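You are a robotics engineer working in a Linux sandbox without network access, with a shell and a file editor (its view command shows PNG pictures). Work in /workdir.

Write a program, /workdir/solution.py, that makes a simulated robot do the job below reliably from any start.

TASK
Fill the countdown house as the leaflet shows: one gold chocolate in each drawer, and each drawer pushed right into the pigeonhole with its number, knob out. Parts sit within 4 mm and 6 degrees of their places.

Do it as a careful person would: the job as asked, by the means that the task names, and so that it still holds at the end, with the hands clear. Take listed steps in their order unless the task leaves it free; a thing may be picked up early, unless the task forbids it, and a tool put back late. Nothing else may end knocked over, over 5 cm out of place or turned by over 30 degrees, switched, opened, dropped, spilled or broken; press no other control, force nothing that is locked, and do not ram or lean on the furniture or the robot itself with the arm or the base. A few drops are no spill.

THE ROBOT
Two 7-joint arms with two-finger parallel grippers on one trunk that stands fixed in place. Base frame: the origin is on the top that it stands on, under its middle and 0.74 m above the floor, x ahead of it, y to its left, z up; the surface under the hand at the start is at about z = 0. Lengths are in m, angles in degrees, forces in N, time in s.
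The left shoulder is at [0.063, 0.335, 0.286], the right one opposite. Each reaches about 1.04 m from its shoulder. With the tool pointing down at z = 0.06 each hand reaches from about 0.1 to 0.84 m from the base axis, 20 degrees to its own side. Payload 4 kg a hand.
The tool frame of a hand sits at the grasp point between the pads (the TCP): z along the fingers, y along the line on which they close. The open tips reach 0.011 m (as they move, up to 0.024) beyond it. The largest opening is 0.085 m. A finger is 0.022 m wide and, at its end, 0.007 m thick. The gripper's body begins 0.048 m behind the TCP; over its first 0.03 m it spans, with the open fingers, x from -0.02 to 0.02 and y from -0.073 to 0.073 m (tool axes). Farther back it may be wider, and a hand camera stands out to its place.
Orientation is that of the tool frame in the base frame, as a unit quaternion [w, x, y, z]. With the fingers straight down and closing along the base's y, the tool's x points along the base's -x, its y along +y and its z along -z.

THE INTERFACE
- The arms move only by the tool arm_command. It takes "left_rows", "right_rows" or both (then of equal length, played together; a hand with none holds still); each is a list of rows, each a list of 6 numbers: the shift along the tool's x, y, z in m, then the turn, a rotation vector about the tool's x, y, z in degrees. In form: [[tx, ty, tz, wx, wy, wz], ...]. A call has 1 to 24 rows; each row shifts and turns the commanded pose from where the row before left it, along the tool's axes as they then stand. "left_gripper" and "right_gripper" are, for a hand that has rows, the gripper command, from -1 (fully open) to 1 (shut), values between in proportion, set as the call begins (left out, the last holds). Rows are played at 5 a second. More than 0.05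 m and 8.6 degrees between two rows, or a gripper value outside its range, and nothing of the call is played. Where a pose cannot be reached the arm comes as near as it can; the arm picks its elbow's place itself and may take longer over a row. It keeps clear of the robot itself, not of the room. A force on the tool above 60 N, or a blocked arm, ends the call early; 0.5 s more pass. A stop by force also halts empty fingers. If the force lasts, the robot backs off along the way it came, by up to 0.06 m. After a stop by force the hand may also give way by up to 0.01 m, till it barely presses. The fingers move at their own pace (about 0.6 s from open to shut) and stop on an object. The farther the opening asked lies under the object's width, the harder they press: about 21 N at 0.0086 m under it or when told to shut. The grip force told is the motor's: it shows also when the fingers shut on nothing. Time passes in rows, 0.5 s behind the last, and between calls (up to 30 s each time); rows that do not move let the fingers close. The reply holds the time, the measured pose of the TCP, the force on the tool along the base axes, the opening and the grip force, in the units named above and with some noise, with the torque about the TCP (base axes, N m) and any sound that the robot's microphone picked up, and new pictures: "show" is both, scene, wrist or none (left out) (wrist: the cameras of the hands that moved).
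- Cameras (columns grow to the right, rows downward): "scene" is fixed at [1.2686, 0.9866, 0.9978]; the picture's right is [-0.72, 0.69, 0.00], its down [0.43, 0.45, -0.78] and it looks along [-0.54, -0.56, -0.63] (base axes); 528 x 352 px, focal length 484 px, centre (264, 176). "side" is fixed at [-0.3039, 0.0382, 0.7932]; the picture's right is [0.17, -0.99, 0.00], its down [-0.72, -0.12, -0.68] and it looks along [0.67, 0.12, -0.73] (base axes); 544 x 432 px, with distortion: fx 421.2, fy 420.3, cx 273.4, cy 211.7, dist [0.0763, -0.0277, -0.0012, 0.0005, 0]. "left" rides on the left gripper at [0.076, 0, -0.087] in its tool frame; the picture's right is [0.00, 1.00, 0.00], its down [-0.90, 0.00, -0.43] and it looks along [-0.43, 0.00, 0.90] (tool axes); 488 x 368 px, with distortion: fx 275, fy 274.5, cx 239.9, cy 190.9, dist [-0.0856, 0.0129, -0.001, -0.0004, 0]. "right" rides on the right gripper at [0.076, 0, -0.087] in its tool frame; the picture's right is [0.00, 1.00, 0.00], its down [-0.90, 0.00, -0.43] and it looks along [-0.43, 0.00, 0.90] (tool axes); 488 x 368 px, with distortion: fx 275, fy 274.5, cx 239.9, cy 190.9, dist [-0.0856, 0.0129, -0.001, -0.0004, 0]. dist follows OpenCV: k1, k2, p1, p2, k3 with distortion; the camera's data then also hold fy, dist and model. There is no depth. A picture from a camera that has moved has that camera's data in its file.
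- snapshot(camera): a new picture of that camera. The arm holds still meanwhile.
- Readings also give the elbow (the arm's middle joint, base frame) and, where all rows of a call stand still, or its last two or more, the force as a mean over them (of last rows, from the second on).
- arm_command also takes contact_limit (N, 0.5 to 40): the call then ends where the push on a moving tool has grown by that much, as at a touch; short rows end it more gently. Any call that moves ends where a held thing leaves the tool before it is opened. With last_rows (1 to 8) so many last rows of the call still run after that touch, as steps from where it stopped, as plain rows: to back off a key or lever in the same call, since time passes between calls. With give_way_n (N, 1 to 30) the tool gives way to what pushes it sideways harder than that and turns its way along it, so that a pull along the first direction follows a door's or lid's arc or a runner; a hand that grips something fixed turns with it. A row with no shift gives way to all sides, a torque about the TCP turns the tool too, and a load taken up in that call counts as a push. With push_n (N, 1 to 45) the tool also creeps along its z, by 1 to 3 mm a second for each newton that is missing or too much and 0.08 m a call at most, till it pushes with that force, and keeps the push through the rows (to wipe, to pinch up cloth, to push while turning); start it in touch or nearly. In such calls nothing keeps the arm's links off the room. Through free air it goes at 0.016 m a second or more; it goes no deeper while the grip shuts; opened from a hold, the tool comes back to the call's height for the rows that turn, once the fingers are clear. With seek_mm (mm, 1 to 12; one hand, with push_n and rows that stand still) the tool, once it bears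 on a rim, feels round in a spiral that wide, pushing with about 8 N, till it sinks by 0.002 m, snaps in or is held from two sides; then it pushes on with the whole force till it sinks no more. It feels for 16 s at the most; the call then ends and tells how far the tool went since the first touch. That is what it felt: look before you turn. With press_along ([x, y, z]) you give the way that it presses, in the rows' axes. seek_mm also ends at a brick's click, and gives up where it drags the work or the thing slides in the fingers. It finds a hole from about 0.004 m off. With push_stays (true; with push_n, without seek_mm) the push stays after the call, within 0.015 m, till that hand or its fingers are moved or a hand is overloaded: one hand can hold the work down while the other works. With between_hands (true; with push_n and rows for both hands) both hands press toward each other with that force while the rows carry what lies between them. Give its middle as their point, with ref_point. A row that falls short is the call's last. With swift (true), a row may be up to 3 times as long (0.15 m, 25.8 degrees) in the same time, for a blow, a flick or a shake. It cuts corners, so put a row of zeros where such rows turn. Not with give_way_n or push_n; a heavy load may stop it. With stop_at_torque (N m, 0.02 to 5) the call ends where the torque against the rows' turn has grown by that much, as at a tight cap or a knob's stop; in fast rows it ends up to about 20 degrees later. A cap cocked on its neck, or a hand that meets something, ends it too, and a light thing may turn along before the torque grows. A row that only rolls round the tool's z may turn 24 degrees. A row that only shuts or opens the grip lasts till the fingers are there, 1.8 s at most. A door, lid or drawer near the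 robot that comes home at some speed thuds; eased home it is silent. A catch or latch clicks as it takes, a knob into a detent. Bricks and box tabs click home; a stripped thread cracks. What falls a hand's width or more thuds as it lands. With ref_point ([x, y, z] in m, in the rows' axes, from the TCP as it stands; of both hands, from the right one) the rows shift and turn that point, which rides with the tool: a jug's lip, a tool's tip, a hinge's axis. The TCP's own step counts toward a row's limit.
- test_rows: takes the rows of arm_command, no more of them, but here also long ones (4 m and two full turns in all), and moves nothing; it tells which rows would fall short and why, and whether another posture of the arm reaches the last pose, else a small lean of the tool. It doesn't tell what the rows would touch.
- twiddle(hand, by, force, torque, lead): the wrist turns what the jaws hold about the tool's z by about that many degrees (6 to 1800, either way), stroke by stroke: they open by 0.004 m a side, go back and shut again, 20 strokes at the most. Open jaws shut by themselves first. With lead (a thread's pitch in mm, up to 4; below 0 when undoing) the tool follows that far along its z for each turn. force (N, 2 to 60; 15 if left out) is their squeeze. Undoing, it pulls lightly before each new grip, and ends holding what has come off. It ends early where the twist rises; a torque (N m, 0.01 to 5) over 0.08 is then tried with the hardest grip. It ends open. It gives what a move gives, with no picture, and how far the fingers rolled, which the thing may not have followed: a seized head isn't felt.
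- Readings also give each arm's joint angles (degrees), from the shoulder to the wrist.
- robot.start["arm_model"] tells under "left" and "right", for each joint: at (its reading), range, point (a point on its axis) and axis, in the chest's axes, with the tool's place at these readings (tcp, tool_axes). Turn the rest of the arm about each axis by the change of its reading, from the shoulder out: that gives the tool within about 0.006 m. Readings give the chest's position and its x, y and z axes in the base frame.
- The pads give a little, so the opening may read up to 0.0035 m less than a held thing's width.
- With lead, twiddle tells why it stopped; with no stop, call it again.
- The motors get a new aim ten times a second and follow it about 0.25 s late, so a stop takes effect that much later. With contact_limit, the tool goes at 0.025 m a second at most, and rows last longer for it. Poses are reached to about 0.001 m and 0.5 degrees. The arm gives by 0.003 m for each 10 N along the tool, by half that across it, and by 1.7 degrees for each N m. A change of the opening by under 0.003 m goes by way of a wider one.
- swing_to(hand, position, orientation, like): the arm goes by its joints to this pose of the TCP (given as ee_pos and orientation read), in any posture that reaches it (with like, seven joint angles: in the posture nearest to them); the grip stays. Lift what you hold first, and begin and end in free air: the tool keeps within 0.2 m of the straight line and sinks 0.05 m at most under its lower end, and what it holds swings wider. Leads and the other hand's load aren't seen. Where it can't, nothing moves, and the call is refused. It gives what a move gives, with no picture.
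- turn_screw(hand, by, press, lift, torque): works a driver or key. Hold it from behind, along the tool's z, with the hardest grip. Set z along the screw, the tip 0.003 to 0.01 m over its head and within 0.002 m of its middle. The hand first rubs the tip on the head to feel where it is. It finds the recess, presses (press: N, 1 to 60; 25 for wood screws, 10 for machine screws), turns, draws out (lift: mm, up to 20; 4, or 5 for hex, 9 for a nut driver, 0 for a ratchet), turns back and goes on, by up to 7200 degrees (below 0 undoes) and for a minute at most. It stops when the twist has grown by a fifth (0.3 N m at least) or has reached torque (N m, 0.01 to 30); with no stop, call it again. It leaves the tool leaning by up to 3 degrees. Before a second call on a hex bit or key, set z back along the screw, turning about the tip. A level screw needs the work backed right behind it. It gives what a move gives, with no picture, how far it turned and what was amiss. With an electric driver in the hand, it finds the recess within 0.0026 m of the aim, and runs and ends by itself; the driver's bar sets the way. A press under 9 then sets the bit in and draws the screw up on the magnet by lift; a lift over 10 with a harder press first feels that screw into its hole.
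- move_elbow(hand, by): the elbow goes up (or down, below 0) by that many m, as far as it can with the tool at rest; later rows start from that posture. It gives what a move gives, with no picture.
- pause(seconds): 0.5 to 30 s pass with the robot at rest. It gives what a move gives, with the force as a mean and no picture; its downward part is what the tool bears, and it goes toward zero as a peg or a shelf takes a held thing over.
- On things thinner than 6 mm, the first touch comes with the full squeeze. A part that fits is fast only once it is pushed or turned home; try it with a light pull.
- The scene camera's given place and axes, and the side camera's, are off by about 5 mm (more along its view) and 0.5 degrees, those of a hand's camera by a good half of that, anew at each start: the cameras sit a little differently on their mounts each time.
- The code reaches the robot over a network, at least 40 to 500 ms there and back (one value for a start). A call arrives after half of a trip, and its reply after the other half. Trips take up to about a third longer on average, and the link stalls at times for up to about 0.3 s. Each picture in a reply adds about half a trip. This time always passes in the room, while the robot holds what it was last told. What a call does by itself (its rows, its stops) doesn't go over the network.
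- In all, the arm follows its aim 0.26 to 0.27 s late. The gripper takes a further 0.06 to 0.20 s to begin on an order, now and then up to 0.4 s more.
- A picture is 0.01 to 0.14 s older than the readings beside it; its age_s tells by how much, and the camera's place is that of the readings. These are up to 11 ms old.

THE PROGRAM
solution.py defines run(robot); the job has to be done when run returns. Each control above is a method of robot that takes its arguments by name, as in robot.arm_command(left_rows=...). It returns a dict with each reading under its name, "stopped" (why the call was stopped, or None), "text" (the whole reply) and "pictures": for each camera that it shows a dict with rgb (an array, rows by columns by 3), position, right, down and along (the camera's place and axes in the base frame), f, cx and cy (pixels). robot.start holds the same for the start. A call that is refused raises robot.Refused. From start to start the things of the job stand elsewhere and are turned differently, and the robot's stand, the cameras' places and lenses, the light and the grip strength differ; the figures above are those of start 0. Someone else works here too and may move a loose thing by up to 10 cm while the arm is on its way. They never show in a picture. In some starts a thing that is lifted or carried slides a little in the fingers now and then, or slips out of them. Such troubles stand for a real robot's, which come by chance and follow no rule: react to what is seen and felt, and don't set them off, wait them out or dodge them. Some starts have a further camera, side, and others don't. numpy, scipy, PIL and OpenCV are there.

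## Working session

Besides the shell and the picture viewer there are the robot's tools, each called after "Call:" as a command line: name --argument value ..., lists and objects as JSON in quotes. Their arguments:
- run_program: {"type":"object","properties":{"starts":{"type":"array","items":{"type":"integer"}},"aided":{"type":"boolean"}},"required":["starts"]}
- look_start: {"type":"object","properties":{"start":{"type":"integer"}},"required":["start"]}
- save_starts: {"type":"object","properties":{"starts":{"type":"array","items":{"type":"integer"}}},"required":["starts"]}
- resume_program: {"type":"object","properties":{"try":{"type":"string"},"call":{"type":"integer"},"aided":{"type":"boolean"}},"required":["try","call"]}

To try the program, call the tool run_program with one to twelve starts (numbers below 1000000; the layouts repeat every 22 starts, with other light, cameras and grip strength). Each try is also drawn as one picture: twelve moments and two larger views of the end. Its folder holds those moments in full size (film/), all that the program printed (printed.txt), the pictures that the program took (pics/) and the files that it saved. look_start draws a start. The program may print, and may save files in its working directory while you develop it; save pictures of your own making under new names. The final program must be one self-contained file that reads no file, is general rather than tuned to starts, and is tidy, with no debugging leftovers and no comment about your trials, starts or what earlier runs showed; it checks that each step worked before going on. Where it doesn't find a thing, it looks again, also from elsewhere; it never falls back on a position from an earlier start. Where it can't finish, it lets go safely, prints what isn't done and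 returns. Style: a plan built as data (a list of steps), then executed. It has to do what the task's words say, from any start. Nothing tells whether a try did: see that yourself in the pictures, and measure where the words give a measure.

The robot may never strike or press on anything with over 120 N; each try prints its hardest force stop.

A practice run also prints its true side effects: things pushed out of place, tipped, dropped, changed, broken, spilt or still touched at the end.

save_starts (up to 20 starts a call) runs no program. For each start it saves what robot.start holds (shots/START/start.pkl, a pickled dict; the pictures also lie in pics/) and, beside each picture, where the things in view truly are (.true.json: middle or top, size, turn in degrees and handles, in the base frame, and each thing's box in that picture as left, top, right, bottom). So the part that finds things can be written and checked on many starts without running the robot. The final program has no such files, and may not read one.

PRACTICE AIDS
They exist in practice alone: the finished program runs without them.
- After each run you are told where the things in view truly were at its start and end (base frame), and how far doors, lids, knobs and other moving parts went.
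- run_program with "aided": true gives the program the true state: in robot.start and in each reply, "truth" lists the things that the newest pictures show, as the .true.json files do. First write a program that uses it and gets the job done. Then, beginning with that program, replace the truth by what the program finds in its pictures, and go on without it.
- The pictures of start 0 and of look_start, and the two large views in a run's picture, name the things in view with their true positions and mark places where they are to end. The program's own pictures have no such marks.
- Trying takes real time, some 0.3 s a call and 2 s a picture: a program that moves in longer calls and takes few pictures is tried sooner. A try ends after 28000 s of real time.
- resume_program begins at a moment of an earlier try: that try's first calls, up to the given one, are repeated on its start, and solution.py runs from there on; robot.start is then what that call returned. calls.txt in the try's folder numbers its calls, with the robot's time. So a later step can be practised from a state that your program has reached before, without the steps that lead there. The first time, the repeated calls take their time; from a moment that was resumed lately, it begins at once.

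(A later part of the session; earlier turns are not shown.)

```bash
cd /workdir && cat src/p8_job.py
```

```text
# ---------------------------------------------------------------- the steps

SEARCH_PLACES = [(0.35, 0.0), (0.6, -0.25), (0.6, 0.2), (0.2, 0.2), (0.35, -0.4), (0.4, 0.4)]
FLUSH = 2                   # millimetres that a drawer may stand out
ROUGHLY = 5                 # millimetres by which a picture may misjudge that


class Handling(Planner):
    """Finding things, taking them up and letting them go."""

    attempt = None          # the carry that the present step has begun
    carries = 0             # how often a thing has been taken up

    def look_round(self):
        for camera in self.robot.start["pictures"]:
            if camera not in HANDS:
                self.world.observe(View(self.robot.snapshot(camera=camera)["pictures"][camera]),
                                   self.robot_blocks())

    def sweep(self, *first):
        """Pictures of the table from one place after another."""
        for aside, place in itertools.product((0, 60), list(first) + SEARCH_PLACES):
            if view := self.look_at(np.r_[place[:2], 0], aside=aside):
                yield view

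    def seek(self, what, found):
        if not found() and not any(found() for _ in self.sweep()):
            raise Impasse(f"{what} can't be found")

    def locate(self, name):
        poses, blur = self.world.poses, self.world.blur
        if name in poses and blur[name] > 3 * MM:
            self.look_at(poses[name][:3, 3])
        self.seek(name, lambda: name in poses)

    def examine(self, colour):
        """Find a drawer that may have fallen, and see from several sides how it lies."""
        world = self.world
        world.forget(colour)
        for view in self.sweep(*[world.lost[colour]] if colour in world.lost else ()):
            for place in world.glimpses(view, colour)[:2]:
                views = self.look_about(place)
                level = [world.poses[colour]] if colour in world.poses else []
                hiders = world.solids(colour) + self.robot_blocks(*self.hands)
                pose = find_fallen(views, colour, place, hiders, level)
                _log('examined', colour, len(views), len(level), pose is not None and (tilt_of(pose[:3, 2]), apply(pose, (0, .0195, .0205)) * 1000), [(t['centre'], t['tilt']) for t in _T if t['name'].startswith(colour)])
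                if pose is not None:
                    world.poses[colour], world.blur[colour] = pose, 1.2 * MM
                if colour in world.poses:
                    return world.fallen.discard(colour)
        raise Impasse(f"the {colour} drawer can't be found")

    def examine_chocolate(self, name):
        """See from several sides how a chocolate lies."""
        world, last = self.world, self.world.poses[name]
        views = self.look_about(apply(last, CHOCOLATE.middle))
        last = world.poses.get(name, last)
        hiders = world.solids(*world.chocolates()) + self.robot_blocks(*self.hands)
        pose = find_tipped(views, last, hiders) if views else last
        _log('examined', name, len(views), 0, pose is not None and (tilt_of(pose[:3, 2]), apply(pose, (0, 0, .0105)) * 1000), [(t['centre'], t['tilt']) for t in _T if 'choc' in t['name'] and np.linalg.norm(t['centre'] - last[:3, 3]) < .03])
        if pose is None:
            world.forget(name)
            raise Setback(f"{name} isn't seen where it was")
        world.poses[name], world.blur[name] = pose, 1.2 * MM
        world.fallen.discard(name)

    def sight_house(self, view):
        """The house as a close picture shows it."""
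        world, shape = self.world, SHAPES["house"]
        known, hiders = world.poses.get("house"), view.hiders + world.solids("house")
        if known is not None:
            front = known @ shift(0, HOUSE_FRONT * MM, HOLE_FLOORS[0] * MM)
            guesses = [known] + [best_move(view, shape, known, step * MM, 4, hiders, plane)[1]
                                 for step in (1, 2) for plane in (front, front @ turn(x=90))]
            find = max((Find(view, shape, refine([view], shape, known, hiders, SNUG, front, guess), hiders)
                        for guess in guesses), key=lambda find: find.merit)
            _log('house', _six(known, find.pose), find.support, find.share, find.paint)
            if find.support > 0.55:
                level = levelled(find.pose, np.array([0, HOUSE_FRONT, HOLE_FLOORS[0]]) * MM)
                if find.support > 0.8 and apart(known, level)[0] > 2.5 * MM:
                    world.poses["house"] = level
                return find.pose
            world.blur["house"] = np.inf
        raise Setback("the house is no longer where it was")

    def sight_closely(self, hand, name):
        """Look at a thing that the hand is about to grip; how far it is from where it was thought."""
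        world, last = self.world, self.world.poses[name]
        world.blur[name] = max(world.blur[name], MM)
        view = self.look(hand)
        if name in world.poses and not Find(view, shape_of(name), world.poses[name],
                                            view.hiders + world.solids(name)).holds(0.45, 0.3):
            world.blur[name] = np.inf
            if name not in COLOURS:
                world.forget(name)
            raise Setback(f"{name} isn't seen where it was")
        distance, angle = apart(last, world.poses[name])
        if distance > 0.02 or angle > (10 if name in COLOURS else 25):
            raise Setback(f"{name} is no longer where it was")
        return distance

    def pace(self, name):
        """The stride to carry a thing at: short where a chocolate could slide about in it."""
        return 0.012 if name in self.world.filled else 0.025

    def take(self, carry):
        """Go to a thing, look, grip it and carry it to the pose for the look at its goal."""
        hand, name, grip, world = carry.hand, carry.name, carry.grip, self.world
        self.attempt, opening = carry, grip.width + grip.play
        checked = name in world.filled, world.centred(name)
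        self.swing(hand, hand.arm.aloft(grip.approach(world.poses[name])[0]), carry.posture)
        for _ in range(3):
            hand.move(grip.approach(world.poses[name])[0], opening=opening)
            if self.sight_closely(hand, name) < 0.004:
                break
        if checked != (name in world.filled, world.centred(name)):
            raise Setback(f"the {name} drawer's contents aren't as they were")
        carry.start = world.poses[name]
        _, near, grasp = grip.approach(carry.start)
        if Leg([hand.pose, near, grasp], opening, self.room(hand, name), 0.5 * MM).gap() < 0:
            raise Setback(f"the fingers have no room at {name}")
        hand.move(near, grasp, touch=4)
        hand.grip(grip.width - grip.squeeze)
        if not hand.holds(grip):
            hand.grip(opening)
            raise Setback(f"the grip on {name} failed")
        world.forget(name)
        hand.carry, hand.trail, self.carries = carry, [], self.carries + 1
        hand.move(*[pose @ grip.tool for pose in carry.way(carry.start)], stride=self.pace(name))

    def reach_out(self, hand, grip, way, posture):
        """Bring an empty hand to the first pose of a way, and look."""
        if posture is not None:
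            self.swing(hand, hand.arm.aloft(way[0]), posture)
        hand.move(way[0], opening=max(grip.width, MM))
        return self.look(hand)

    def look_past(self, carry, tool):
        """Look with a thing in the hand, and make sure that it still is there."""
        hand = carry.hand
        load = shape_of(carry.name).blocks.at(hand.pose @ inverse(tool)).grown(0.007)
        view = self.look(hand, carry.name, load)
        if not hand.holds(carry.grip):
            raise Setback(f"{carry.name} has left the fingers")
        return view

    def held(self, carry, tool):
        """Look at the thing in the hand; the tool's pose in its frame, and the view."""
        hand, shape = carry.hand, shape_of(carry.name)
        view = self.look_past(carry, tool)
        expected = hand.pose @ inverse(tool)
        if Sighting(view, shape, expected, 1.5).share < 0.25:
            return tool, view
        find = find_held(view, shape, expected, hand.pose)
        _log('held', _six(expected, find.pose), find.support, find.share, find.paint)
        distance, angle = apart(find.pose @ carry.grip.tool, hand.pose)
        if find.support < 0.6 or distance > 9 * MM or angle > 12:
            raise Setback(f"{carry.name} has slid in the fingers")
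        return inverse(find.pose) @ hand.pose, view

    def need_room(self, carry, tool, poses, load=NOTHING):
        """Make sure that the hand, holding the thing as it now does, gets through these poses."""
        way = [pose @ tool for pose in poses]
        if Leg(way, carry.grip.width, self.room(carry.hand), -1.5 * MM, load).gap() < 0:
            raise Setback(f"there is no room to set {carry.name} down")

    def leave(self, hand):
        """Let go, draw back and look."""
        grip, hand.carry = hand.carry.grip, None
        hand.grip(grip.width + max(grip.slack, 0.008))
        hand.move(*grip.approach(hand.pose @ inverse(grip.tool))[1::-1], stride=0.02)
        return self.look(hand)

    def leave_inside(self, hand, grip, lead):
        """Let go within a drawer: open up to its walls, narrow the fingers to get out, and look."""
        hand.carry = None
        for _ in range(4):
            hand.grip(grip.width + 0.004)
            hand.move(raised(hand.pose, 0.002))
            hand.grip(grip.width)
            if hand.squeeze < 0.5:
                break
        hand.move(raised(hand.pose, 0.045), lead, stride=0.015)
        self.look(hand)

    def set_down(self, carry):
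        """Take a thing to another place on the table."""
        hand, tool, goal = carry.hand, carry.grip.tool, carry.ending[-1]
        self.take(carry)
        self.look_past(carry, tool)
        self.need_room(carry, tool, carry.ending, shape_of(carry.name).blocks.at(inverse(tool)).grown(0.005))
        hand.move(*[pose @ tool for pose in carry.ending[:-1] + [raised(goal, 0.01)]], stride=0.012)
        hand.glide([raised(goal, -0.002) @ tool], 0.002, touch=2)
        if carry.name in COLOURS and upright(goal):
            self.world.note(carry.name, levelled(goal), 2 * MM)
        self.leave(hand)

    def put_back(self, hand):
        """Take a held thing back along the way that it came."""
        carry, (grasp, *way) = hand.carry, hand.trail
        hand.glide([pose for pose in way[::-1] if apart(pose, grasp)[0] > 0.015], self.pace(carry.name))
        hand.glide([grasp], 0.004, touch=2)
        if hand.holds(carry.grip):
            self.world.note(carry.name, carry.start, 2 * MM)
            self.leave(hand)

    def troubles(self, name):
        return sum(count for kind, count in self.failures.items() if kind[0] == name)

    def recover(self):
        """Put back what a hand still holds, draw the hands clear and see how things stand."""
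        world = self.world
        world.staged.clear()
        if self.attempt:
            name = self.attempt.name
            self.failures[self.attempt.kind] += 1
            if name not in COLOURS or self.troubles(name) % 2 == 0 or not upright(
                    world.poses.get(name, np.eye(4))):
                world.fallen.add(name)
        for hand in self.hands:
            if hand.carry and hand.holds(hand.carry.grip):
                self.put_back(hand)
            lost, hand.carry = hand.carry, None
            if lost:
                world.note_fall(lost.name, hand.pose[:3, 3])
            self.rise(hand)
            if lost:
                self.look_at(world.lost[lost.name], 0.33)
            elif hand is self.busy:
                self.look(hand)


class Job(Handling):
    """Each step is a method that acts and checks, or raises Setback, and one that tells if it's done."""

    def __init__(self, robot):
        super().__init__(robot)
        self.fetched, self.surveyed, self.inspected = set(), False, False
        self.lost_motion = MM       # by how much a chocolate falls behind the fingers that draw it

    def survey(self):
        world = self.world
        for hand in self.hands:
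            self.park(hand)
        self.look_round()
        self.seek("the house or the leaflet", lambda: {"house", "leaflet"} <= set(world.poses))
        self.choose_parks()
        for hand in self.hands[::-1]:
            if hand.mount is None:
                self.calibrate(hand)
        self.locate("house")
        for name in COLOURS:
            if name not in world.housed:
                with suppress(Setback):
                    self.locate(name)
        self.surveyed = True

    def is_surveyed(self):
        return self.surveyed and "house" in self.world.poses and self.world.blur["house"] < np.inf

    def stand_up(self, name):
        world = self.world
        carry = self.planned(lambda: self.plan_righting(name), f"no hand can set {name} upright")
        _log('righting', name, tilt_of(world.poses[name][:3, 2]), tilt_of(carry.ending[-1][:3, 2]), carry.grip.width, carry.height)
        self.set_down(carry)
        world.note_fall(name, apply(carry.ending[-1], shape_of(name).middle))
        self.look_at(world.lost[name], 0.24)

    def find_drawer(self, colour):
        if colour in self.world.fallen or colour not in self.world.poses:
            self.examine(colour)
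        if not upright(self.world.poses[colour]):
            self.stand_up(colour)

    def has_drawer(self, colour):
        world = self.world
        return colour in world.housed or (
            colour in world.poses and upright(world.poses[colour]) and colour not in world.fallen)

    def find_chocolate(self, colour):
        world = self.world
        if not world.chocolates():
            self.look_at(world.poses[colour][:3, 3], 0.28)
            self.seek("a chocolate", lambda: colour in world.filled or world.chocolates())
        if not self.has_chocolate(colour):
            name = min(world.chocolates(), key=lambda name: (self.troubles(name), name not in world.fallen))
            (self.examine_chocolate if name in world.fallen else self.stand_up)(name)

    def has_chocolate(self, colour):
        return colour in self.world.filled or bool(self.world.good_chocolates())

    def bring(self, colour):
        """See that a drawer stands with room to work at it, and if need be nearer the house."""
        carry = self.planned(lambda: self.plan_staging(colour, colour in self.fetched),
                             f"the {colour} drawer can't be fetched")
        if carry:
            self.set_down(carry)
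            self.fetched.add(carry.name)
        else:
            self.world.staged[colour] = self.world.poses[colour]

    def is_handy(self, colour):
        world = self.world
        return colour in world.housed or (colour in world.poses and colour in world.staged and np.less(
            apart(world.poses[colour], world.staged[colour]), (0.01, 8)).all())

    def fill(self, colour):
        world, drawer = self.world, self.world.poses[colour]
        carry = self.planned(lambda: self.plan_fill(colour, drawer),
                             f"no chocolate can be brought to the {colour} drawer")
        hand, grip = carry.hand, carry.grip
        self.take(carry)
        tool, _ = self.held(carry, grip.tool)
        tool = raised(tool, (grip.tool - tool)[2, 3])
        if not self.is_handy(colour) or colour in world.filled:
            raise Setback(f"the {colour} drawer isn't as it was")
        lead, above, low = [world.poses[colour] @ inverse(drawer) @ pose for pose in carry.ending]
        self.need_room(carry, tool, [above, low])
        hand.move(above @ tool)
        hand.move(raised(above, -0.005) @ tool)
        hand.glide([low @ tool], 0.004, touch=2)
        _log('release', _six(world.poses[colour] @ CHOCOLATE_PLACE, hand.pose @ inverse(tool)))
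        if hand.holds(grip) and apart(hand.pose, low @ tool)[0] > 0.01:
            raise Setback(f"the fingers met the rim of the {colour} drawer")
        world.mishap |= not hand.holds(grip)
        self.leave_inside(hand, grip, lead @ tool)
        _log('filled', colour in world.filled and world.off_centre(colour) * 1000)
        if colour not in world.filled:
            raise Setback(f"no chocolate is seen in the {colour} drawer")

    def is_filled(self, colour):
        return colour in self.world.filled

    def centre(self, colour):
        """Press lightly on the chocolate's dome and draw it to the middle of its drawer."""
        world, offset = self.world, self.world.off_centre(colour)
        hand, grip, way, posture = self.planned(lambda: self.plan_centring(colour),
                                                f"no hand can reach into the {colour} drawer")
        self.reach_out(hand, grip, way, posture)
        if (not self.is_handy(colour) or not self.is_filled(colour) or self.is_centred(colour)
                or np.linalg.norm(world.off_centre(colour) - offset) > 2 * MM):
            return
        place, offset = world.poses[colour] @ CHOCOLATE_PLACE, world.off_centre(colour)
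        dome = place @ grip.tool
        hand.move(raised(dome, 0.042))
        hand.move(raised(dome, 0.025))
        hand.glide([raised(dome, -MM)], 0.002, touch=2)
        high = (hand.pose - dome)[2, 3]
        _log('pinch', high * 1000, grip.width * 1000, offset * 1000, _true_offset(colour))
        probing = world.suspect(colour)
        if probing and grip.width > 0.8 * PROBE:
            world.tipped[colour] = world.tipped.get(colour) or high > PROUD
        drawn = np.linalg.norm(offset) > CENTRED / 2 and high < 10 * MM
        if drawn:
            hand.glide([hand.pose], press=3)
            drag = -offset - unit(offset) * self.lost_motion
            hand.glide([shift(*place[:3, :3] @ drag) @ hand.pose], 0.002, press=3)
        world.filled[colour].doubt = np.inf
        hand.move(raised(hand.pose, 0.045), way[0], stride=0.015)
        self.look(hand)
        if drawn and not probing:
            self.lost_motion = np.clip(self.lost_motion + world.off_centre(colour) @ unit(offset), 0, 4 * MM)
        _log('centred', self.lost_motion * 1000, colour in world.filled and world.off_centre(colour) * 1000, _true_offset(colour))

    def take_out(self, colour):
        """Pinch a tipped chocolate out of its drawer, from the middle, and lay it on the table."""
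        world, known = self.world, self.world.poses[colour]
        if np.linalg.norm(world.off_centre(colour)) > 5 * MM:
            return self.centre(colour)
        hand, grip, way, posture = self.planned(lambda: self.plan_emptying(colour),
                                                f"no hand can empty the {colour} drawer")
        self.reach_out(hand, grip, way, posture)
        if not self.is_handy(colour):
            return
        lead, above, low = [world.poses[colour] @ inverse(known) @ pose for pose in way[:3]]
        hand.move(above, opening=0.019)
        hand.move(raised(above, -0.005))
        hand.glide([raised(low, 0.012)], 0.003, touch=2)
        for _ in range(4):
            hand.grip(0.028)        # against the walls, which sets the drawer square
            hand.grip(grip.width + MM)
            hand.glide([raised(hand.pose, (low - hand.pose)[2, 3])], 0.002, touch=3)
            _log('sunk', (hand.pose - low)[2, 3] * 1000, _true_offset(colour))
            if (hand.pose - low)[2, 3] < 2 * MM:
                break
            hand.move(raised(hand.pose, MM))
            hand.grip(0.016)        # nudges the chocolate toward the middle
        hand.grip(grip.width - grip.squeeze)
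        _log('pinched', (hand.pose - low)[2, 3] * 1000, hand.opening * 1000, hand.squeeze)
        world.forget_contents(colour)
        hand.glide([above], 0.008)
        if not hand.holds(grip):
            hand.move(lead)
            self.look(hand)
            raise Setback(f"the chocolate has stayed in the {colour} drawer")
        over, down = way[-2:]
        hand.carry, hand.trail = Carry(hand, "chocolate", grip, [], start=down @ inverse(grip.tool)), [down, over]
        hand.move(over, raised(down, 0.01), stride=0.02)
        hand.glide([raised(down, -0.004)], 0.002, touch=2)
        self.leave(hand)

    def is_untipped(self, colour):
        return not self.world.tipped.get(colour)

    def is_centred(self, colour):
        return self.world.centred(colour)

    def check_contents(self, colour, view, drawer):
        """Make sure that the chocolate has kept its place in a drawer that is being carried."""
        world, contents = self.world, Contents(view, drawer)
        _log('contents', contents.full, contents.share, (contents.pose - CHOCOLATE_PLACE)[:2, 3] * 1000)
        if contents.empty:
            world.forget_contents(colour)
            raise Setback(f"the {colour} drawer is empty")
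        if contents.full and world.centred(colour) and apart(contents.pose, CHOCOLATE_PLACE)[0] > SHIFTED:
            world.filled[colour] = contents
            raise Setback(f"the chocolate has slid in the {colour} drawer")

    def line_up(self, carry, tool, view):
        """Bring a held drawer squarely before its pigeonhole; that hole's pose, and the hold."""
        for _ in range(3):
            self.check_contents(carry.name, view, carry.hand.pose @ inverse(tool))
            hole = self.sight_house(view) @ pigeonhole(carry.name)
            _log('lined', _six(hole, carry.hand.pose @ inverse(tool)))
            self.need_room(carry, tool, carry.ending)
            distance, angle = apart(carry.hand.pose, in_hole(hole, 64, 3.5) @ tool)
            if distance < 1.2 * MM and angle < 0.6:
                break
            carry.hand.move(in_hole(hole, 64, 3.5) @ tool)
            tool, view = self.held(carry, tool)
        return hole, tool

    def slide_in(self, colour):
        world = self.world
        carry = self.planned(lambda: self.first(self.slides(colour)),
                             f"the {colour} drawer can't be taken to its pigeonhole")
        hand = carry.hand
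        last = protrusion(world.hole(colour), carry.ending[-1])
        self.take(carry)
        tool, view = self.held(carry, carry.grip.tool)
        for aside in (0, MM, -MM):
            hole, tool = self.line_up(carry, tool, view)
            for out, up, stride in ((50, 3.5, 3), (30, 2.5, 5), (last + 6, 1.5, 5),
                                    (last if last > 1 else -6, 1.5, 2)):
                if stopped := hand.glide([in_hole(hole, out, up) @ shift(aside) @ tool], stride * MM, touch=3):
                    break
            out = protrusion(hole, hand.pose @ inverse(tool))
            _log('depth', _six(hole, hand.pose @ inverse(tool)))
            if out < 29 or not hand.holds(carry.grip):
                break
            hand.move(in_hole(hole, 64, 3.5) @ tool, stride=0.01)
            tool, view = self.held(carry, tool)
        else:
            raise Setback(f"the {colour} drawer catches in its pigeonhole")
        slipped = not hand.holds(carry.grip)
        world.housed[colour] = out if stopped and not slipped else max(out, FLUSH + 1)
        if not self.gauge(colour, self.leave(hand)) and slipped:
            world.note_fall(colour, hole[:3, 3])
            raise Setback(f"the {colour} drawer has left the fingers")

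    def is_housed(self, colour):
        return colour in self.world.housed

    def gauge(self, colour, view):
        """Whether a picture shows a drawer in the house; at another depth than was felt, it needs a push."""
        out = find_protrusion(view, colour, self.sight_house(view), view.hiders)
        _log('gauge', colour, out)
        if out is not None and abs(out - max(self.world.housed[colour], 0)) > ROUGHLY:
            self.world.housed[colour] = max(out, FLUSH + 1)
        return out is not None

    def push_home(self, colour):
        hand, grip, way, posture = self.planned(lambda: self.plan_push(colour),
                                                f"no hand can push the {colour} drawer home")
        known = self.world.hole(colour)
        hole = self.sight_house(self.reach_out(hand, grip, way, posture)) @ pigeonhole(colour)
        hand.move(hole @ inverse(known) @ way[1])
        stopped = (hand.glide([in_hole(hole, 5) @ grip.tool], 0.004, touch=4)
                   or hand.glide([in_hole(hole, -8) @ grip.tool], 0.002, touch=3))
        _log('pushed', _six(hole, hand.pose @ inverse(grip.tool)))
        out = protrusion(hole, hand.pose @ inverse(grip.tool))
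        if stopped and out > -ROUGHLY:      # deeper than that, the fingers have missed the knob
            self.world.housed[colour] = max(out, 0)
        hand.move(*way[1::-1])
        if not self.gauge(colour, self.look(hand)) and out <= -ROUGHLY:
            self.world.note_fall(colour, hole[:3, 3])
        if not self.is_flush(colour):
            raise Setback(f"the {colour} drawer still stands out")

    def is_flush(self, colour):
        return self.world.housed.get(colour, np.inf) <= FLUSH

    def inspect(self):
        """Look at the house from the front, in case a drawer has been drawn out again."""
        house = self.world.poses["house"]
        target = apply(house, np.array([0, HOUSE_FRONT, HOLE_FLOORS[0]]) * MM)
        for hand in self.busy_first():
            if view := self.visit(hand, (looking(target, yaw_of(house) + 90 + angle, tilt, 0.3)
                                         for tilt in (50, 35, 65) for angle in (0, 25, -25, 50, -50))):
                for colour in self.world.housed:
                    self.gauge(colour, view)
                self.inspected = True
                return
        raise Setback("no hand can look at the front of the house")

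    def is_inspected(self):
        return self.inspected
```

```bash
cd /workdir && cat src/p9_run.py && cat dev/e14.py dev/e15.py && cat dev/clean.sh dev/mk.sh && cat dev/t57.py
```

```text
# ---------------------------------------------------------------- the plan

@dataclass(frozen=True)
class Step:
    aim: str
    act: Callable
    done: Callable
    tries: int = 8
    vital: bool = True      # whether the later steps for its subject depend on it
    subject: tuple = ()


DRAWER_STEPS = [
    Step("find the {} drawer and have it upright", Job.find_drawer, Job.has_drawer, tries=16),
    Step("find an upright chocolate for the {} drawer", Job.find_chocolate, Job.has_chocolate,
         tries=20),
    Step("have the {} drawer at hand", Job.bring, Job.is_handy, tries=24),
    Step("put a chocolate into the {} drawer", Job.fill, Job.is_filled, tries=12),
    Step("have no tipped chocolate in the {} drawer", Job.take_out, Job.is_untipped, vital=False),
    Step("have the chocolate upright in the middle of the {} drawer", Job.centre, Job.is_centred,
         tries=12, vital=False),
    Step("slide the {} drawer into its pigeonhole", Job.slide_in, Job.is_housed),
    Step("push the {} drawer right in", Job.push_home, Job.is_flush),
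]
PLAN = [Step("find the things and calibrate the cameras", Job.survey, Job.is_surveyed)]
PLAN += [replace(step, aim=step.aim.format(colour), subject=(colour,))
         for colour in COLOURS for step in DRAWER_STEPS]
PLAN += [Step("look the house over", Job.inspect, Job.is_inspected, tries=2, vital=False)]


def run(robot):
    """Work at the first step that isn't done and has tries left; drawers at an impasse come last."""
    job, tries, impasses = Job(robot), Counter(), Counter()

    def open_steps():
        return [step for step in PLAN if not step.done(job, *step.subject)]

    def next_step():
        blocked, stuck = set(), {step.subject for (step, _), count in impasses.items() if count >= 2}
        for step in sorted(open_steps(), key=lambda step: (step is PLAN[-1], step.subject in stuck)):
            if (tries[step] < step.tries and impasses[step, job.carries] < 2
                    and not blocked & {(), step.subject}):
                return step
            if step.vital:
                blocked.add(step.subject)
        return None

    for step in iter(next_step, None):
        tries[step] += 1
        job.attempt = None
        try:
            _log('STEP', step.aim)
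            step.act(job, *step.subject)
        except Setback as setback:
            print(f"Setback in the step to {step.aim}: {setback}")
            _log('SETBACK', setback)
            impasses[step, job.carries] += isinstance(setback, Impasse)
            with suppress(Setback):
                job.recover()
    for hand in job.hands:
        with suppress(Setback):
            job.park(hand)
    for step in open_steps():
        print(f"Not done: {step.aim}")

def _drag(job, colour, target, widest, press, tilt, axis, speed=0.002):
    world = job.world
    offset = world.off_centre(colour)
    place = world.poses[colour] @ CHOCOLATE_PLACE
    move = target - offset
    choices = []
    for hand in job.busy_first():
        grips = []
        for side in (0, 180):
            g = dome_grip(offset, side, 0, widest)
            g2 = dome_grip(target, side, 0, widest)
            room = INSIDE - 14 * MM - np.maximum(np.abs(offset[:2]), np.abs(target[:2]))
            ax = room.argmax()
            width = np.clip(2 * room[ax], 0, widest)
            limits = INSIDE - 12 * MM; limits[ax] -= 2 * MM + width / 2
            tips = np.r_[np.clip(offset[:2], -limits, limits), CHOCOLATE.height_at(width)]
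            att = pointing(side + 90 * (ax == 0), 0)
            t = tilt * np.sign(att[:3, 0] @ move)
            if tilt:
                tips[2] += 1 * MM
                tips[:2] += (unit(att[:3, 0] * np.sign(att[:3, 0] @ move)) * 2 * MM)[:2]
            grips.append(Grip.at(tips, pointing(side + 90 * (ax == 0), t), width, 0, 0, 0))
        choices += [(hand, grip, [pose @ grip.tool for pose in descent(place, grip, 0.042)])
                    for grip in sorted(grips, key=lambda grip: apart(place @ grip.tool, hand.pose)[1])]
    got = job.first_touch(choices, colour)
    if got is None:
        _log('NOREACH'); return
    hand, grip, way, posture = got
    job.reach_out(hand, grip, way, posture)
    def true():
        d = [t for t in _T if t['name'].startswith(colour)][0]
        P = on_table(*d['centre'][:2], d['yaw']) @ shift(y=-.0195) @ CHOCOLATE_PLACE
        c = min((t for t in _T if 'choc' in t['name']), key=lambda t: np.linalg.norm(t['centre'] - P[:3, 3]))
        return P, apply(inverse(P), c['centre'])[:2] * 1000, c['tilt']
    Pa, oa, _ = true()
    place = world.poses[colour] @ CHOCOLATE_PLACE
    dome = place @ grip.tool
    hand.move(raised(dome, 0.042)); hand.move(raised(dome, 0.025))
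    hand.glide([raised(dome, -3 * MM)], 0.002, touch=2)
    high = (hand.pose - dome)[2, 3]
    p0 = hand.pose
    if press:
        hand.glide([hand.pose], press=press)
    drag = move + unit(move) * MM
    hand.glide([shift(*place[:3, :3] @ drag) @ hand.pose], speed, press=press or None)
    p1 = hand.pose; op = hand.opening
    world.filled[colour].doubt = np.inf
    hand.move(raised(hand.pose, 0.045), way[0], stride=0.015)
    job.look(hand)
    Pb, ob, tl = true()
    R = Pa[:3, :3].T
    _log('DRAG', 'w%.0f/%.1f P%.1f t%d' % (widest * 1000, grip.width * 1000, press, tilt), 'axis', 'y' if abs((R @ dome[:3, 1])[1]) > .7 else 'x', 'high %.1f' % (high * 1000), 'from', oa, 'want', (move * 1000)[:2],
         'hand', R @ (p1 - p0)[:3, 3] * 1000, 'got', ob - oa, 'drawer', (R @ (Pb - Pa)[:3, 3] * 1000)[:2], 'tilt', tl)

def run(robot):
    job = Job(robot); colour = _COLOUR; rng = np.random.default_rng(int(robot.start['left_ee_pos'][0] * 1e4) % 1000)
    for _ in range(20):
        todo = [s for s in PLAN[:1] + [s for s in PLAN if s.subject == (colour,)][:4] if not s.done(job, *s.subject)]
        if not todo: break
        try: todo[0].act(job, *todo[0].subject)
        except Setback as s: _log('SETBACK', s); job.recover()
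    V = _VARIANTS
    for n in range(_COUNT):
        v = V[(n // 2) % len(V)]
        a = rng.choice([0, 90, 90, 90, 180, 270, 270, 270]) + rng.normal(0, 12)
        target = np.zeros(3) if n % 2 else np.array([6.5 * np.cos(np.radians(a)), 9 * np.sin(np.radians(a)), 0]) * MM
        try:
            if colour not in job.world.filled: break
            if np.linalg.norm(target - job.world.off_centre(colour)) > 2 * MM:
                _drag(job, colour, target, *v, None)
        except Setback as s:
            _log('SETBACK', s); job.recover()
_VARIANTS = [(0.018, 3, 0), (0.018, 1, 0), (0.013, 3, 0), (0.013, 1, 0), (0.013, 1, 14), (0.013, 2, 14)]
_COUNT = 48
_COLOUR = 'yellow'
#!/bin/bash
cd /workdir; cat src/p*.py | grep -v '^ *_log(' > solution.py; python -c "import ast;ast.parse(open('solution.py').read())"; grep -n '_six\b\|_log' solution.py; wc -l solution.py
#!/bin/bash
cd /workdir; cat src/p*.py "$@" > solution.py; python -c "import ast;ast.parse(open('solution.py').read())"
exec(open('/workdir/dev/core.py').read())
import re,glob
np.set_printoptions(precision=1)
for d in sorted(sum((glob.glob(f'/workdir/runs/{a}*') for a in sys.argv[1:]),[])):
    run=d[14:];ls=open(d+'/log.txt').read().split('\n');v=0
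    for i,l in enumerate(ls):
        m=re.match(r'\s+view (\d+)',l)
        if m: v=int(m.group(1))
        if l.startswith('STEP'): col=[c for c in COLOURS if ' '+c+' ' in l]
        if l.startswith('pinch '):
            j=next(k for k in range(i,len(ls)) if 'view' in ls[k])
            if j-i<6: continue
            A,B=L(run,v)['truth'],L(run,v+1)['truth']
            def get(T):
                dr=[t for t in T if t['name'].startswith(col[0])][0]
                ch=[t for t in T if 'choc' in t['name'] and np.linalg.norm(np.subtract(t['centre'],dr['centre']))<.03]
                return tpose(dr)@CHOCOLATE_PLACE,(np.array(ch[0]['centre']) if ch else None)
            (Pa,ca),(Pb,cb)=get(A),get(B)
            if ca is None or cb is None: continue
            R=Pa[:3,:3].T
            pos=lambda l:np.array(re.search(r'\[([^\]]*)\]',l).group(1).split(),float)
            f=re.findall(r'\[([^\]]*)\]',ls[i+3])[2]
            print(run,col[0][:3],'w',l.split()[2][:4],'off',(R@(ca-Pa[:3,3])*1000)[:2],'hand',(R@(pos(ls[i+3])-pos(ls[i+1])))[:2],'choc',(R@(cb-ca)*1000)[:2],'drawer',(R@(Pb-Pa)[:3,3]*1000)[:2],'end',(apply(inverse(Pb),cb)*1000)[:2],f)
```

```bash
cd /workdir && cat src/p4_world.py src/p5_arms.py
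```

```text
# ---------------------------------------------------------------- what is known of the table

TABLE = boxes(((-2000, 2000), (-2000, 2000), (-500, 0)))
CELL, CELLS, CORNER = 0.01, (130, 170), np.array([-0.2, -0.85, 0])
CELL_PLACES = CORNER + CELL * np.argwhere(np.ones(CELLS + (1,)))
CENTRED = 2.8 * MM          # how far from the middle of its drawer a chocolate may be left
SHIFTED = 3.4 * MM          # and how far from there it may slide while the drawer is carried


class Setback(Exception):
    """A step did not work out; it is tried anew after another look."""


class Impasse(Setback):
    """No way is found to do a step as things stand; it waits till something has been moved."""


class Known(dict):
    """What is known of each thing; to need what isn't known is a setback."""

    def __missing__(self, name):
        raise Setback(f"{name} has been lost from sight")


def shape_of(name):
    return SHAPES[name.split()[0]]


def upright(pose):
    return pose[2, 2] > 0.9999 and pose[2, 3] < 5 * MM


class World:
    """Where the things were last seen, and which parts of the table are bare."""

    def __init__(self):
        self.poses = Known()        # of the things that stand on the table
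        self.blur = {}              # how far off each of these poses may be
        self.filled = Known()       # the contents of each filled drawer
        self.staged = {}            # where each drawer was found to have room to be worked at
        self.housed = {}            # how many millimetres each drawer in the house stands out
        self.lost = {}              # about where each thing is that has been lost from sight
        self.fallen = set()         # the things of which it isn't known how they lie
        self.mishap = False         # whether anything has fallen, so that chocolates may lie tipped
        self.tipped = {}            # whether the chocolate in a drawer was felt to lie so
        self.numbers = itertools.count()
        self.top = np.zeros(CELLS, bool)        # where the table's top has ever shown
        self.bare = np.zeros(CELLS, bool)       # where it showed when last looked at

    def chocolates(self):
        return [name for name in self.poses if name.startswith("chocolate")]

    def good_chocolates(self):
        return [name for name in self.chocolates() if upright(self.poses[name]) and name not in self.fallen]

    def off_centre(self, colour):
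        """The chocolate's offset from the middle of its drawer, in the drawer's axes."""
        return (self.filled[colour].pose - CHOCOLATE_PLACE)[:3, 3]

    def suspect(self, colour):
        """Whether the chocolate in a drawer isn't known to be upright."""
        return self.tipped.get(colour, self.mishap and colour not in self.housed)

    def centred(self, colour):
        return (colour in self.filled and not self.suspect(colour)
                and np.linalg.norm(self.off_centre(colour)) <= CENTRED)

    def forget(self, name):
        if name in self.poses:
            self.lost[name] = apply(self.poses.pop(name), shape_of(name).middle)

    def forget_contents(self, colour):
        self.filled.pop(colour, None)
        self.tipped.pop(colour, None)

    def note_fall(self, name, place):
        """Doubt all that was known of a thing that has come down somewhere about a place."""
        self.forget_contents(name)
        self.housed.pop(name, None)
        self.fallen.add(name)
        self.lost[name], self.mishap = place * (1, 1, 0), True

    @contextmanager
    def supposing(self, name, pose):
        poses = self.poses
        self.poses = Known({**poses, name: pose})
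        try:
            yield
        finally:
            self.poses = poses

    def hole(self, colour):
        return self.poses["house"] @ pigeonhole(colour)

    def solids(self, *spared):
        poses = dict(self.poses)
        if "house" in poses:
            poses.update({colour: in_hole(self.hole(colour), out) for colour, out in self.housed.items()})
        return sum((shape_of(name).blocks.at(pose) for name, pose in poses.items()
                    if name not in spared), NOTHING)

    def is_bare(self, points):
        cells = np.rint((points - CORNER)[:, :2] / CELL).astype(int)
        return self.bare[tuple(np.clip(cells, 0, np.subtract(CELLS, 1)).T)].all()

    def over_table(self, pose):
        """Whether a pose is at this table, and not beyond it or at a neighbouring one."""
        return (np.linalg.norm(CELL_PLACES[self.top.ravel(), :2] - pose[:2, 3], axis=1) < 0.088).sum() >= 8

    def in_drawer(self, name):
        """Whether a chocolate that was taken for a loose one lies in a drawer."""
        middle = apply(self.poses[name], CHOCOLATE.middle)
        return any(np.linalg.norm((apply(pose, DRAWER.middle) - middle)[:2]) < 0.028
                   for other, pose in self.poses.items() if other in COLOURS and upright(pose))

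    def blur_of(self, view, pose):
        return max(view.doubt, 1 / view.scale(pose[:3, 3]))

    def note(self, name, pose, blur):
        """Take a pose unless a sharper picture has shown the thing at that same place."""
        if name in self.poses and blur > 1.5 * self.blur[name]:
            if np.linalg.norm(apply(pose - self.poses[name], shape_of(name).middle)) < 3 * blur + 3 * MM:
                return
        self.poses[name], self.blur[name] = pose, blur

    def glimpses(self, view, colour):
        """Places where a picture shows enough of a drawer's colour for it to be there."""
        hiders = view.hiders + self.solids(colour)
        return [place for place in view.blobs(colour, DRAWER.middle[2], 0.0008, 0.008)
                if not hiders.hide(place, view.eye)[0] and self.over_table(shift(*place))]

    def observe(self, view, hiders=NOTHING, held=None):
        cells = np.flatnonzero(view.shows(CELL_PLACES))
        table = view.read(view.paint("table"), view.project(CELL_PLACES[cells])) > 0
        self.top.flat[cells[table]] = True
        for name in ("house", "leaflet") + COLOURS:
            if name not in self.housed and name != held:
                self.follow(view, name, hiders + self.solids(name))
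        for colour in COLOURS:
            if colour in self.poses and upright(self.poses[colour]):
                self.follow_contents(view, colour, hiders + self.solids(colour))
        self.follow_chocolates(view, hiders + self.solids(*self.chocolates()))
        if not view.doubt:
            seen = ~(hiders + self.solids()).grown(0.004).hide(CELL_PLACES[cells], view.eye)
            self.bare.flat[cells[seen]] = table[seen]

    def follow(self, view, name, hiders):
        """Bring a thing's pose up to date, or forget it where its place is seen to be empty."""
        known, share = self.poses.get(name), 0
        if known is not None:
            share = Sighting(view, SHAPES[name], known, 1.5, hiders).share
            blur = self.blur_of(view, known)
            if not upright(known):
                if share > 0.4 and blur < 0.8 * MM:
                    find = find_lying(view, SHAPES[name], known, hiders)
                    self.note(name, find.pose if find.holds(0.5, 0.4) else known, blur)
                return
        if share >= 0.6:
            turns = (0,)
            if blur < 0.8 * self.blur[name] and self.blur[name] > (1 if name in COLOURS else 4) * MM:
                turns = (0, 90, 180, 270) if name in COLOURS else (0, 180)
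            find = find_again(view, name, known, hiders, turns)
            if find.holds(0.55, 0.55):
                return self.note(name, find.pose, blur)
        if name in COLOURS:
            find = find_drawer(view, name, hiders)
        else:
            find = find_landmark(view, name, hiders) if known is None or share > 0.8 else None
        if find and self.over_table(find.pose) and (known is None or share > 0.8 or find.support > 0.75):
            self.note(name, find.pose, self.blur_of(view, find.pose))
        elif share > 0.8 and not view.doubt:
            self.forget(name)

    def follow_contents(self, view, colour, hiders):
        pose = self.poses[colour]
        if self.blur_of(view, pose) < 1.3 * MM and Find(view, SHAPES[colour], pose, hiders).holds(0.5):
            contents = Contents(view, pose, hiders)
            if contents.full and contents.doubt < 1.5 * self.filled.get(colour, contents).doubt:
                self.filled[colour] = contents
            elif contents.empty:
                self.forget_contents(colour)

    def follow_chocolates(self, view, hiders):
        unseen = self.chocolates()
        for pose in filter(self.over_table, find_chocolates(view, hiders)):
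            same = [name for name in unseen
                    if np.linalg.norm(apply(pose - self.poses[name], CHOCOLATE.middle)) < 0.02]
            name, *doubles = same or [f"chocolate {next(self.numbers)}"]
            unseen = [other for other in unseen if other not in same]
            for double in doubles:
                self.forget(double)
            if same and name not in self.fallen and not upright(self.poses[name]):
                pose = find_lying(view, CHOCOLATE, self.poses[name], hiders).pose
            elif not upright(pose) or (self.mishap and not same):
                self.fallen.add(name)
            self.note(name, pose, self.blur_of(view, pose))
        for name in unseen if not view.doubt else ():
            find = Find(view, CHOCOLATE, self.poses[name], hiders)
            if find.share > 0.9 and find.paint < 0.4 and (upright(find.pose) or find.support < 0.5):
                self.forget(name)
        for name in filter(self.in_drawer, self.chocolates()):
            self.forget(name)


# ---------------------------------------------------------------- the arms

SAFE_HEIGHT = 0.34          # of the tool point, for a swing above all things
JOINT_MARGINS = 9, 5        # what is kept clear of the joints' limits, as a rule and at need
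LINK_MARGINS = 0.015, 0.007     # and round the arm's links
STRAIGHT = 13               # the bend at which an elbow counts as stretched out
WRIST = 0.31                # from the wrist's middle to the tool point
MAST = rod((0, 0, 0), (-0.16, 0, 1.0), 0.03) + boxes(((-60, 70), (-75, 75), (0, 130)))


def pointing(azimuth, tilt=0.0):
    """The tool with its camera toward an azimuth and its fingers tilted that way from down."""
    return turn(z=azimuth) @ turn(x=180) @ turn(y=tilt)


def looking(target, azimuth, tilt, distance):
    """The tool pose that has a target in the middle of the picture's part above the fingers."""
    spot = apply(CAMERA, unit(np.array([0, -0.25, 1])) * distance)
    return shift(*target) @ pointing(azimuth, tilt) @ shift(*-spot)


@dataclass
class Leg:
    """A stretch of the tool's way, and what the hand and its load must keep clear of on it."""

    poses: list
    opening: float
    obstacles: Blocks
    margin: float = 2 * MM
    load: Blocks = NOTHING

    def gap(self):
        steps = self.poses[:1] + between(self.poses, 0.015)
        hand = fingers(self.opening) + HAND_BODY.grown(5 * MM)
        return min(hand.at(steps).gap(self.obstacles + TABLE),
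                   self.load.at(steps).gap(self.obstacles)) - self.margin


class Arm:
    """The model of an arm, to try out moves before they are made."""

    def __init__(self, start, side):
        model = start["arm_model"][side]
        chest = shift(*start["chest position"])
        chest[:3, :3] = np.transpose(start["chest axes"])
        self.zero, self.range = np.array(model["at"]), np.array(model["range"], float)
        self.range[3, 0] = STRAIGHT
        self.points = apply(chest, model["point"])
        self.axes = unit(np.array(model["axis"]) @ chest[:3, :3].T)
        self.tool = chest @ shift(*model["tcp"])
        self.tool[:3, :3] = chest[:3, :3] @ Rotation.from_matrix(
            np.transpose(model["tool_axes"])).as_matrix()
        self.twists = np.zeros((7, 4, 4))
        self.twists[:, :3, :3] = np.cross(np.eye(3), self.axes[:, None])
        self.twists[:, :3, 3] = np.cross(self.points, self.axes)
        self.shoulder, elbow, wrist = self.points[[1, 3, 5]]
        upper, fore = unit(elbow - self.shoulder), unit(wrist - elbow)
        self.rods = {2: rod(self.shoulder + 0.095 * upper, elbow + 0.05 * upper, 0.047),
                     4: rod(elbow, wrist + 0.04 * fore, 0.045),
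                     5: rod(wrist, apply(self.tool, (0, 0, -0.17)), 0.042)}
        self.column = post(48, 330).at(shift(*self.points[0, :2]))
        self.span = np.linalg.norm(np.diff(self.points[[1, 3, 5]], axis=0), axis=1)
        self.margin, self.clearance = JOINT_MARGINS[0], LINK_MARGINS[0]
        self.set_park(0)

    def set_park(self, azimuth):
        """Where the hand waits, high above the table, and the posture for that."""
        self.park = on_table(*self.shoulder[:2], azimuth) @ shift(0.34 + abs(azimuth) * 0.002, 0, 0.45)
        self.park = self.park @ pointing(0)
        self.parked = next(self.postures(self.park))

    def frames(self, posture):
        """How each link has moved from where the model shows it."""
        angles = np.radians(posture - self.zero)[:, None, None]
        turns = (np.eye(4) + self.twists * np.sin(angles)
                 + self.twists @ self.twists * (1 - np.cos(angles)))
        return np.array(list(itertools.accumulate(turns, np.matmul)))

    def links(self, postures):
        frames = np.array([self.frames(posture) for posture in postures])
        return sum((link.at(frames[:, joint]) for joint, link in self.rods.items()), NOTHING)

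    def body(self, posture):
        hand = (HAND_BODY + fingers(0.085)).at(self.frames(posture)[6] @ self.tool)
        return self.links([posture]) + hand

    def reach(self, pose, posture, swivel=None):
        """The posture for a pose that is nearest to the given one; `swivel` sets the elbow aside."""
        aside = unit(np.cross(UP, apply(pose, (0, 0, -WRIST)) - self.shoulder))
        for _ in range(40):
            frames = self.frames(posture)
            tool = frames[6] @ self.tool
            axes = (frames[:, :3, :3] @ self.axes[..., None])[..., 0]
            points = (frames[:, :3, :3] @ self.points[..., None])[..., 0] + frames[:, :3, 3]
            twist = cv2.Rodrigues(pose[:3, :3] @ tool[:3, :3].T)[0][:, 0]
            error = np.r_[pose[:3, 3] - tool[:3, 3], 0.3 * twist]
            slopes = np.c_[np.cross(axes, tool[:3, 3] - points), 0.3 * axes].T
            if swivel is not None:
                error = np.r_[error, swivel - (points[3] - self.shoulder) @ aside]
                lever = np.cross(axes, points[3] - points) @ aside
                slopes = np.vstack([slopes, lever * (np.arange(7) < 3)])
            if np.linalg.norm(error) < 0.5 * MM:
                return posture
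            change = np.degrees(slopes.T @ np.linalg.solve(
                slopes @ slopes.T + 3e-4 * np.eye(len(error)), error))
            posture = posture + change * min(1, 25 / np.abs(change).max())
        return None

    def allows(self, posture, margin=None):
        margin = self.margin if margin is None else margin
        return posture is not None and ((self.range[:, 0] + margin < posture).all()
                                        and (posture < self.range[:, 1] - margin).all())

    def postures(self, pose):
        """Postures with the elbow up that reach a pose, the plainest first."""
        wrist = apply(pose, (0, 0, -WRIST)) - self.shoulder
        bend = (wrist @ wrist - self.span @ self.span) / (2 * self.span.prod())
        if not np.cos(np.radians(self.range[3, 1] - self.margin)) < bend < 1:
            return
        azimuth = azimuth_of(wrist) - azimuth_of(np.cross(self.axes[1], UP))
        seed = np.array([wrap(self.zero[0] + azimuth * self.axes[0, 2]), 25, 0, 80, 0, 70, 0])
        for flip in (False, True):
            for swivel in (0, 0.07, -0.07, 0.14, -0.14, 0.21, -0.21):
                posture = self.reach(pose, seed, swivel)
                if posture is not None and flip:
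                    other = posture * (1, 1, 1, 1, 1, -1, 1) + (0, 0, 0, 0, 180, 0, 180)
                    posture = self.reach(pose, other, swivel)
                if posture is not None and self.allows(wrap(posture)):
                    yield wrap(posture)

    def follow(self, poses, posture, obstacles, margin=None):
        """Whether the arm gets through these poses, within its joints' ranges and clear of things."""
        path = [posture]
        for pose in between(poses):
            path.append(self.reach(pose, path[-1]))
            if not self.allows(path[-1], margin) or np.abs(path[-1] - path[-2]).max() > 25:
                return False
        upper = self.rods[2].at([inverse(frames[6] @ self.tool) @ frames[2]
                                 for frames in map(self.frames, path)])
        return self.links(path).gap(obstacles + TABLE) > self.clearance and upper.gap(HAND_BODY) > 0.01

    def aloft(self, pose):
        """The pose set upright, raised above all things and at a distance that suits the arm."""
        top = turn(*unit(np.cross(UP, pose[:3, 2])) * tilt_of(-pose[:3, 2])) @ pose
        outward = (apply(pose, (0, 0, -WRIST)) - self.shoulder) * (1, 1, 0)
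        top[:3, 3] = self.shoulder + unit(outward) * np.clip(np.linalg.norm(outward), 0.27, 0.55)
        top[2, 3] = SAFE_HEIGHT
        return top


class Hand:
    """Commands and readings of one hand. `reading` is shared with the other hand."""

    def __init__(self, robot, reading, side):
        self.robot, self.reading, self.side = robot, reading, side
        self.arm = Arm(robot.start, side)
        self.mount = None           # of its camera, once that is calibrated
        self.carry = None           # what it is carrying
        self.trail = []             # the poses it has gone through with that

    @property
    def pose(self):
        w, x, y, z = self.reading[f"{self.side}_orientation"]
        pose = shift(*self.reading[f"{self.side}_ee_pos"])
        pose[:3, :3] = Rotation.from_quat([x, y, z, w]).as_matrix()
        return pose

    @property
    def posture(self):
        return np.array(self.reading[f"{self.side}_joint angles"], float)

    @property
    def opening(self):
        return self.reading[f"{self.side}_opening"]

    @property
    def squeeze(self):
        return self.reading[f"{self.side}_grip_force"]

    def holds(self, grip):
        return -0.004 < self.opening - grip.width < 0.003 and self.squeeze > 2

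    def call(self, control, **arguments):
        try:
            self.reading.update(control(**arguments))
        except self.robot.Refused as refusal:
            raise Setback(f"a move was refused: {refusal}") from None
        return self.reading.get("stopped")

    def play(self, rows, opening=None, touch=None, press=None):
        """Play rows, and two still ones to let the arm settle."""
        arguments = {f"{self.side}_rows": rows + [[0.0] * 6] * 2, "contact_limit": touch, "push_n": press}
        if opening is not None:
            arguments[f"{self.side}_gripper"] = float(np.clip(1 - opening / 0.0425, -1, 1))
        return self.call(self.robot.arm_command,
                         **{name: value for name, value in arguments.items() if value is not None})

    def grip(self, opening):
        self.play([], opening)

    def glide(self, poses, stride=0.04, **manner):
        """Go through poses on straight lines; tells why the move stopped early, if it did."""
        steps = [self.pose] + between([self.pose] + poses, stride, np.clip(300 * stride, 3, 8))
        rows = [np.r_[(inverse(a) @ b)[:3, 3], turn_between(a, b)].tolist()
                for a, b in zip(steps, steps[1:])]
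        for first in range(0, len(rows), 22):
            if stopped := self.play(rows[first:first + 22], **manner):
                self.trail += steps[:np.argmin([apart(step, self.pose)[0] for step in steps])]
                return stopped
        self.trail += steps
        return None

    def move(self, *poses, **manner):
        self.arrived(poses[-1], self.glide(list(poses), **manner))

    def swing(self, pose, posture):
        """Swing by the joints; the robot may need more than one go to find a way."""
        x, y, z, w = Rotation.from_matrix(pose[:3, :3]).as_quat().tolist()
        for _ in range(3):
            with suppress(self.robot.Refused):
                self.reading.update(self.robot.swing_to(
                    hand=self.side, position=pose[:3, 3].tolist(), orientation=[w, x, y, z],
                    like=posture.tolist()))
                return self.arrived(pose, self.reading["stopped"])
        raise Setback(f"the {self.side} arm finds no way to swing")

    def arrived(self, pose, stopped):
        distance, angle = apart(self.pose, pose)
        if stopped or distance > 10 * MM or angle > 3:
            raise Setback(stopped.split(";")[0] if stopped else f"the {self.side} hand fell short")

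    def view(self):
        self.call(self.robot.snapshot, camera=self.side)
        return View(self.reading["pictures"][self.side],
                    np.eye(4) if self.mount is None else self.mount, self.opening)
```

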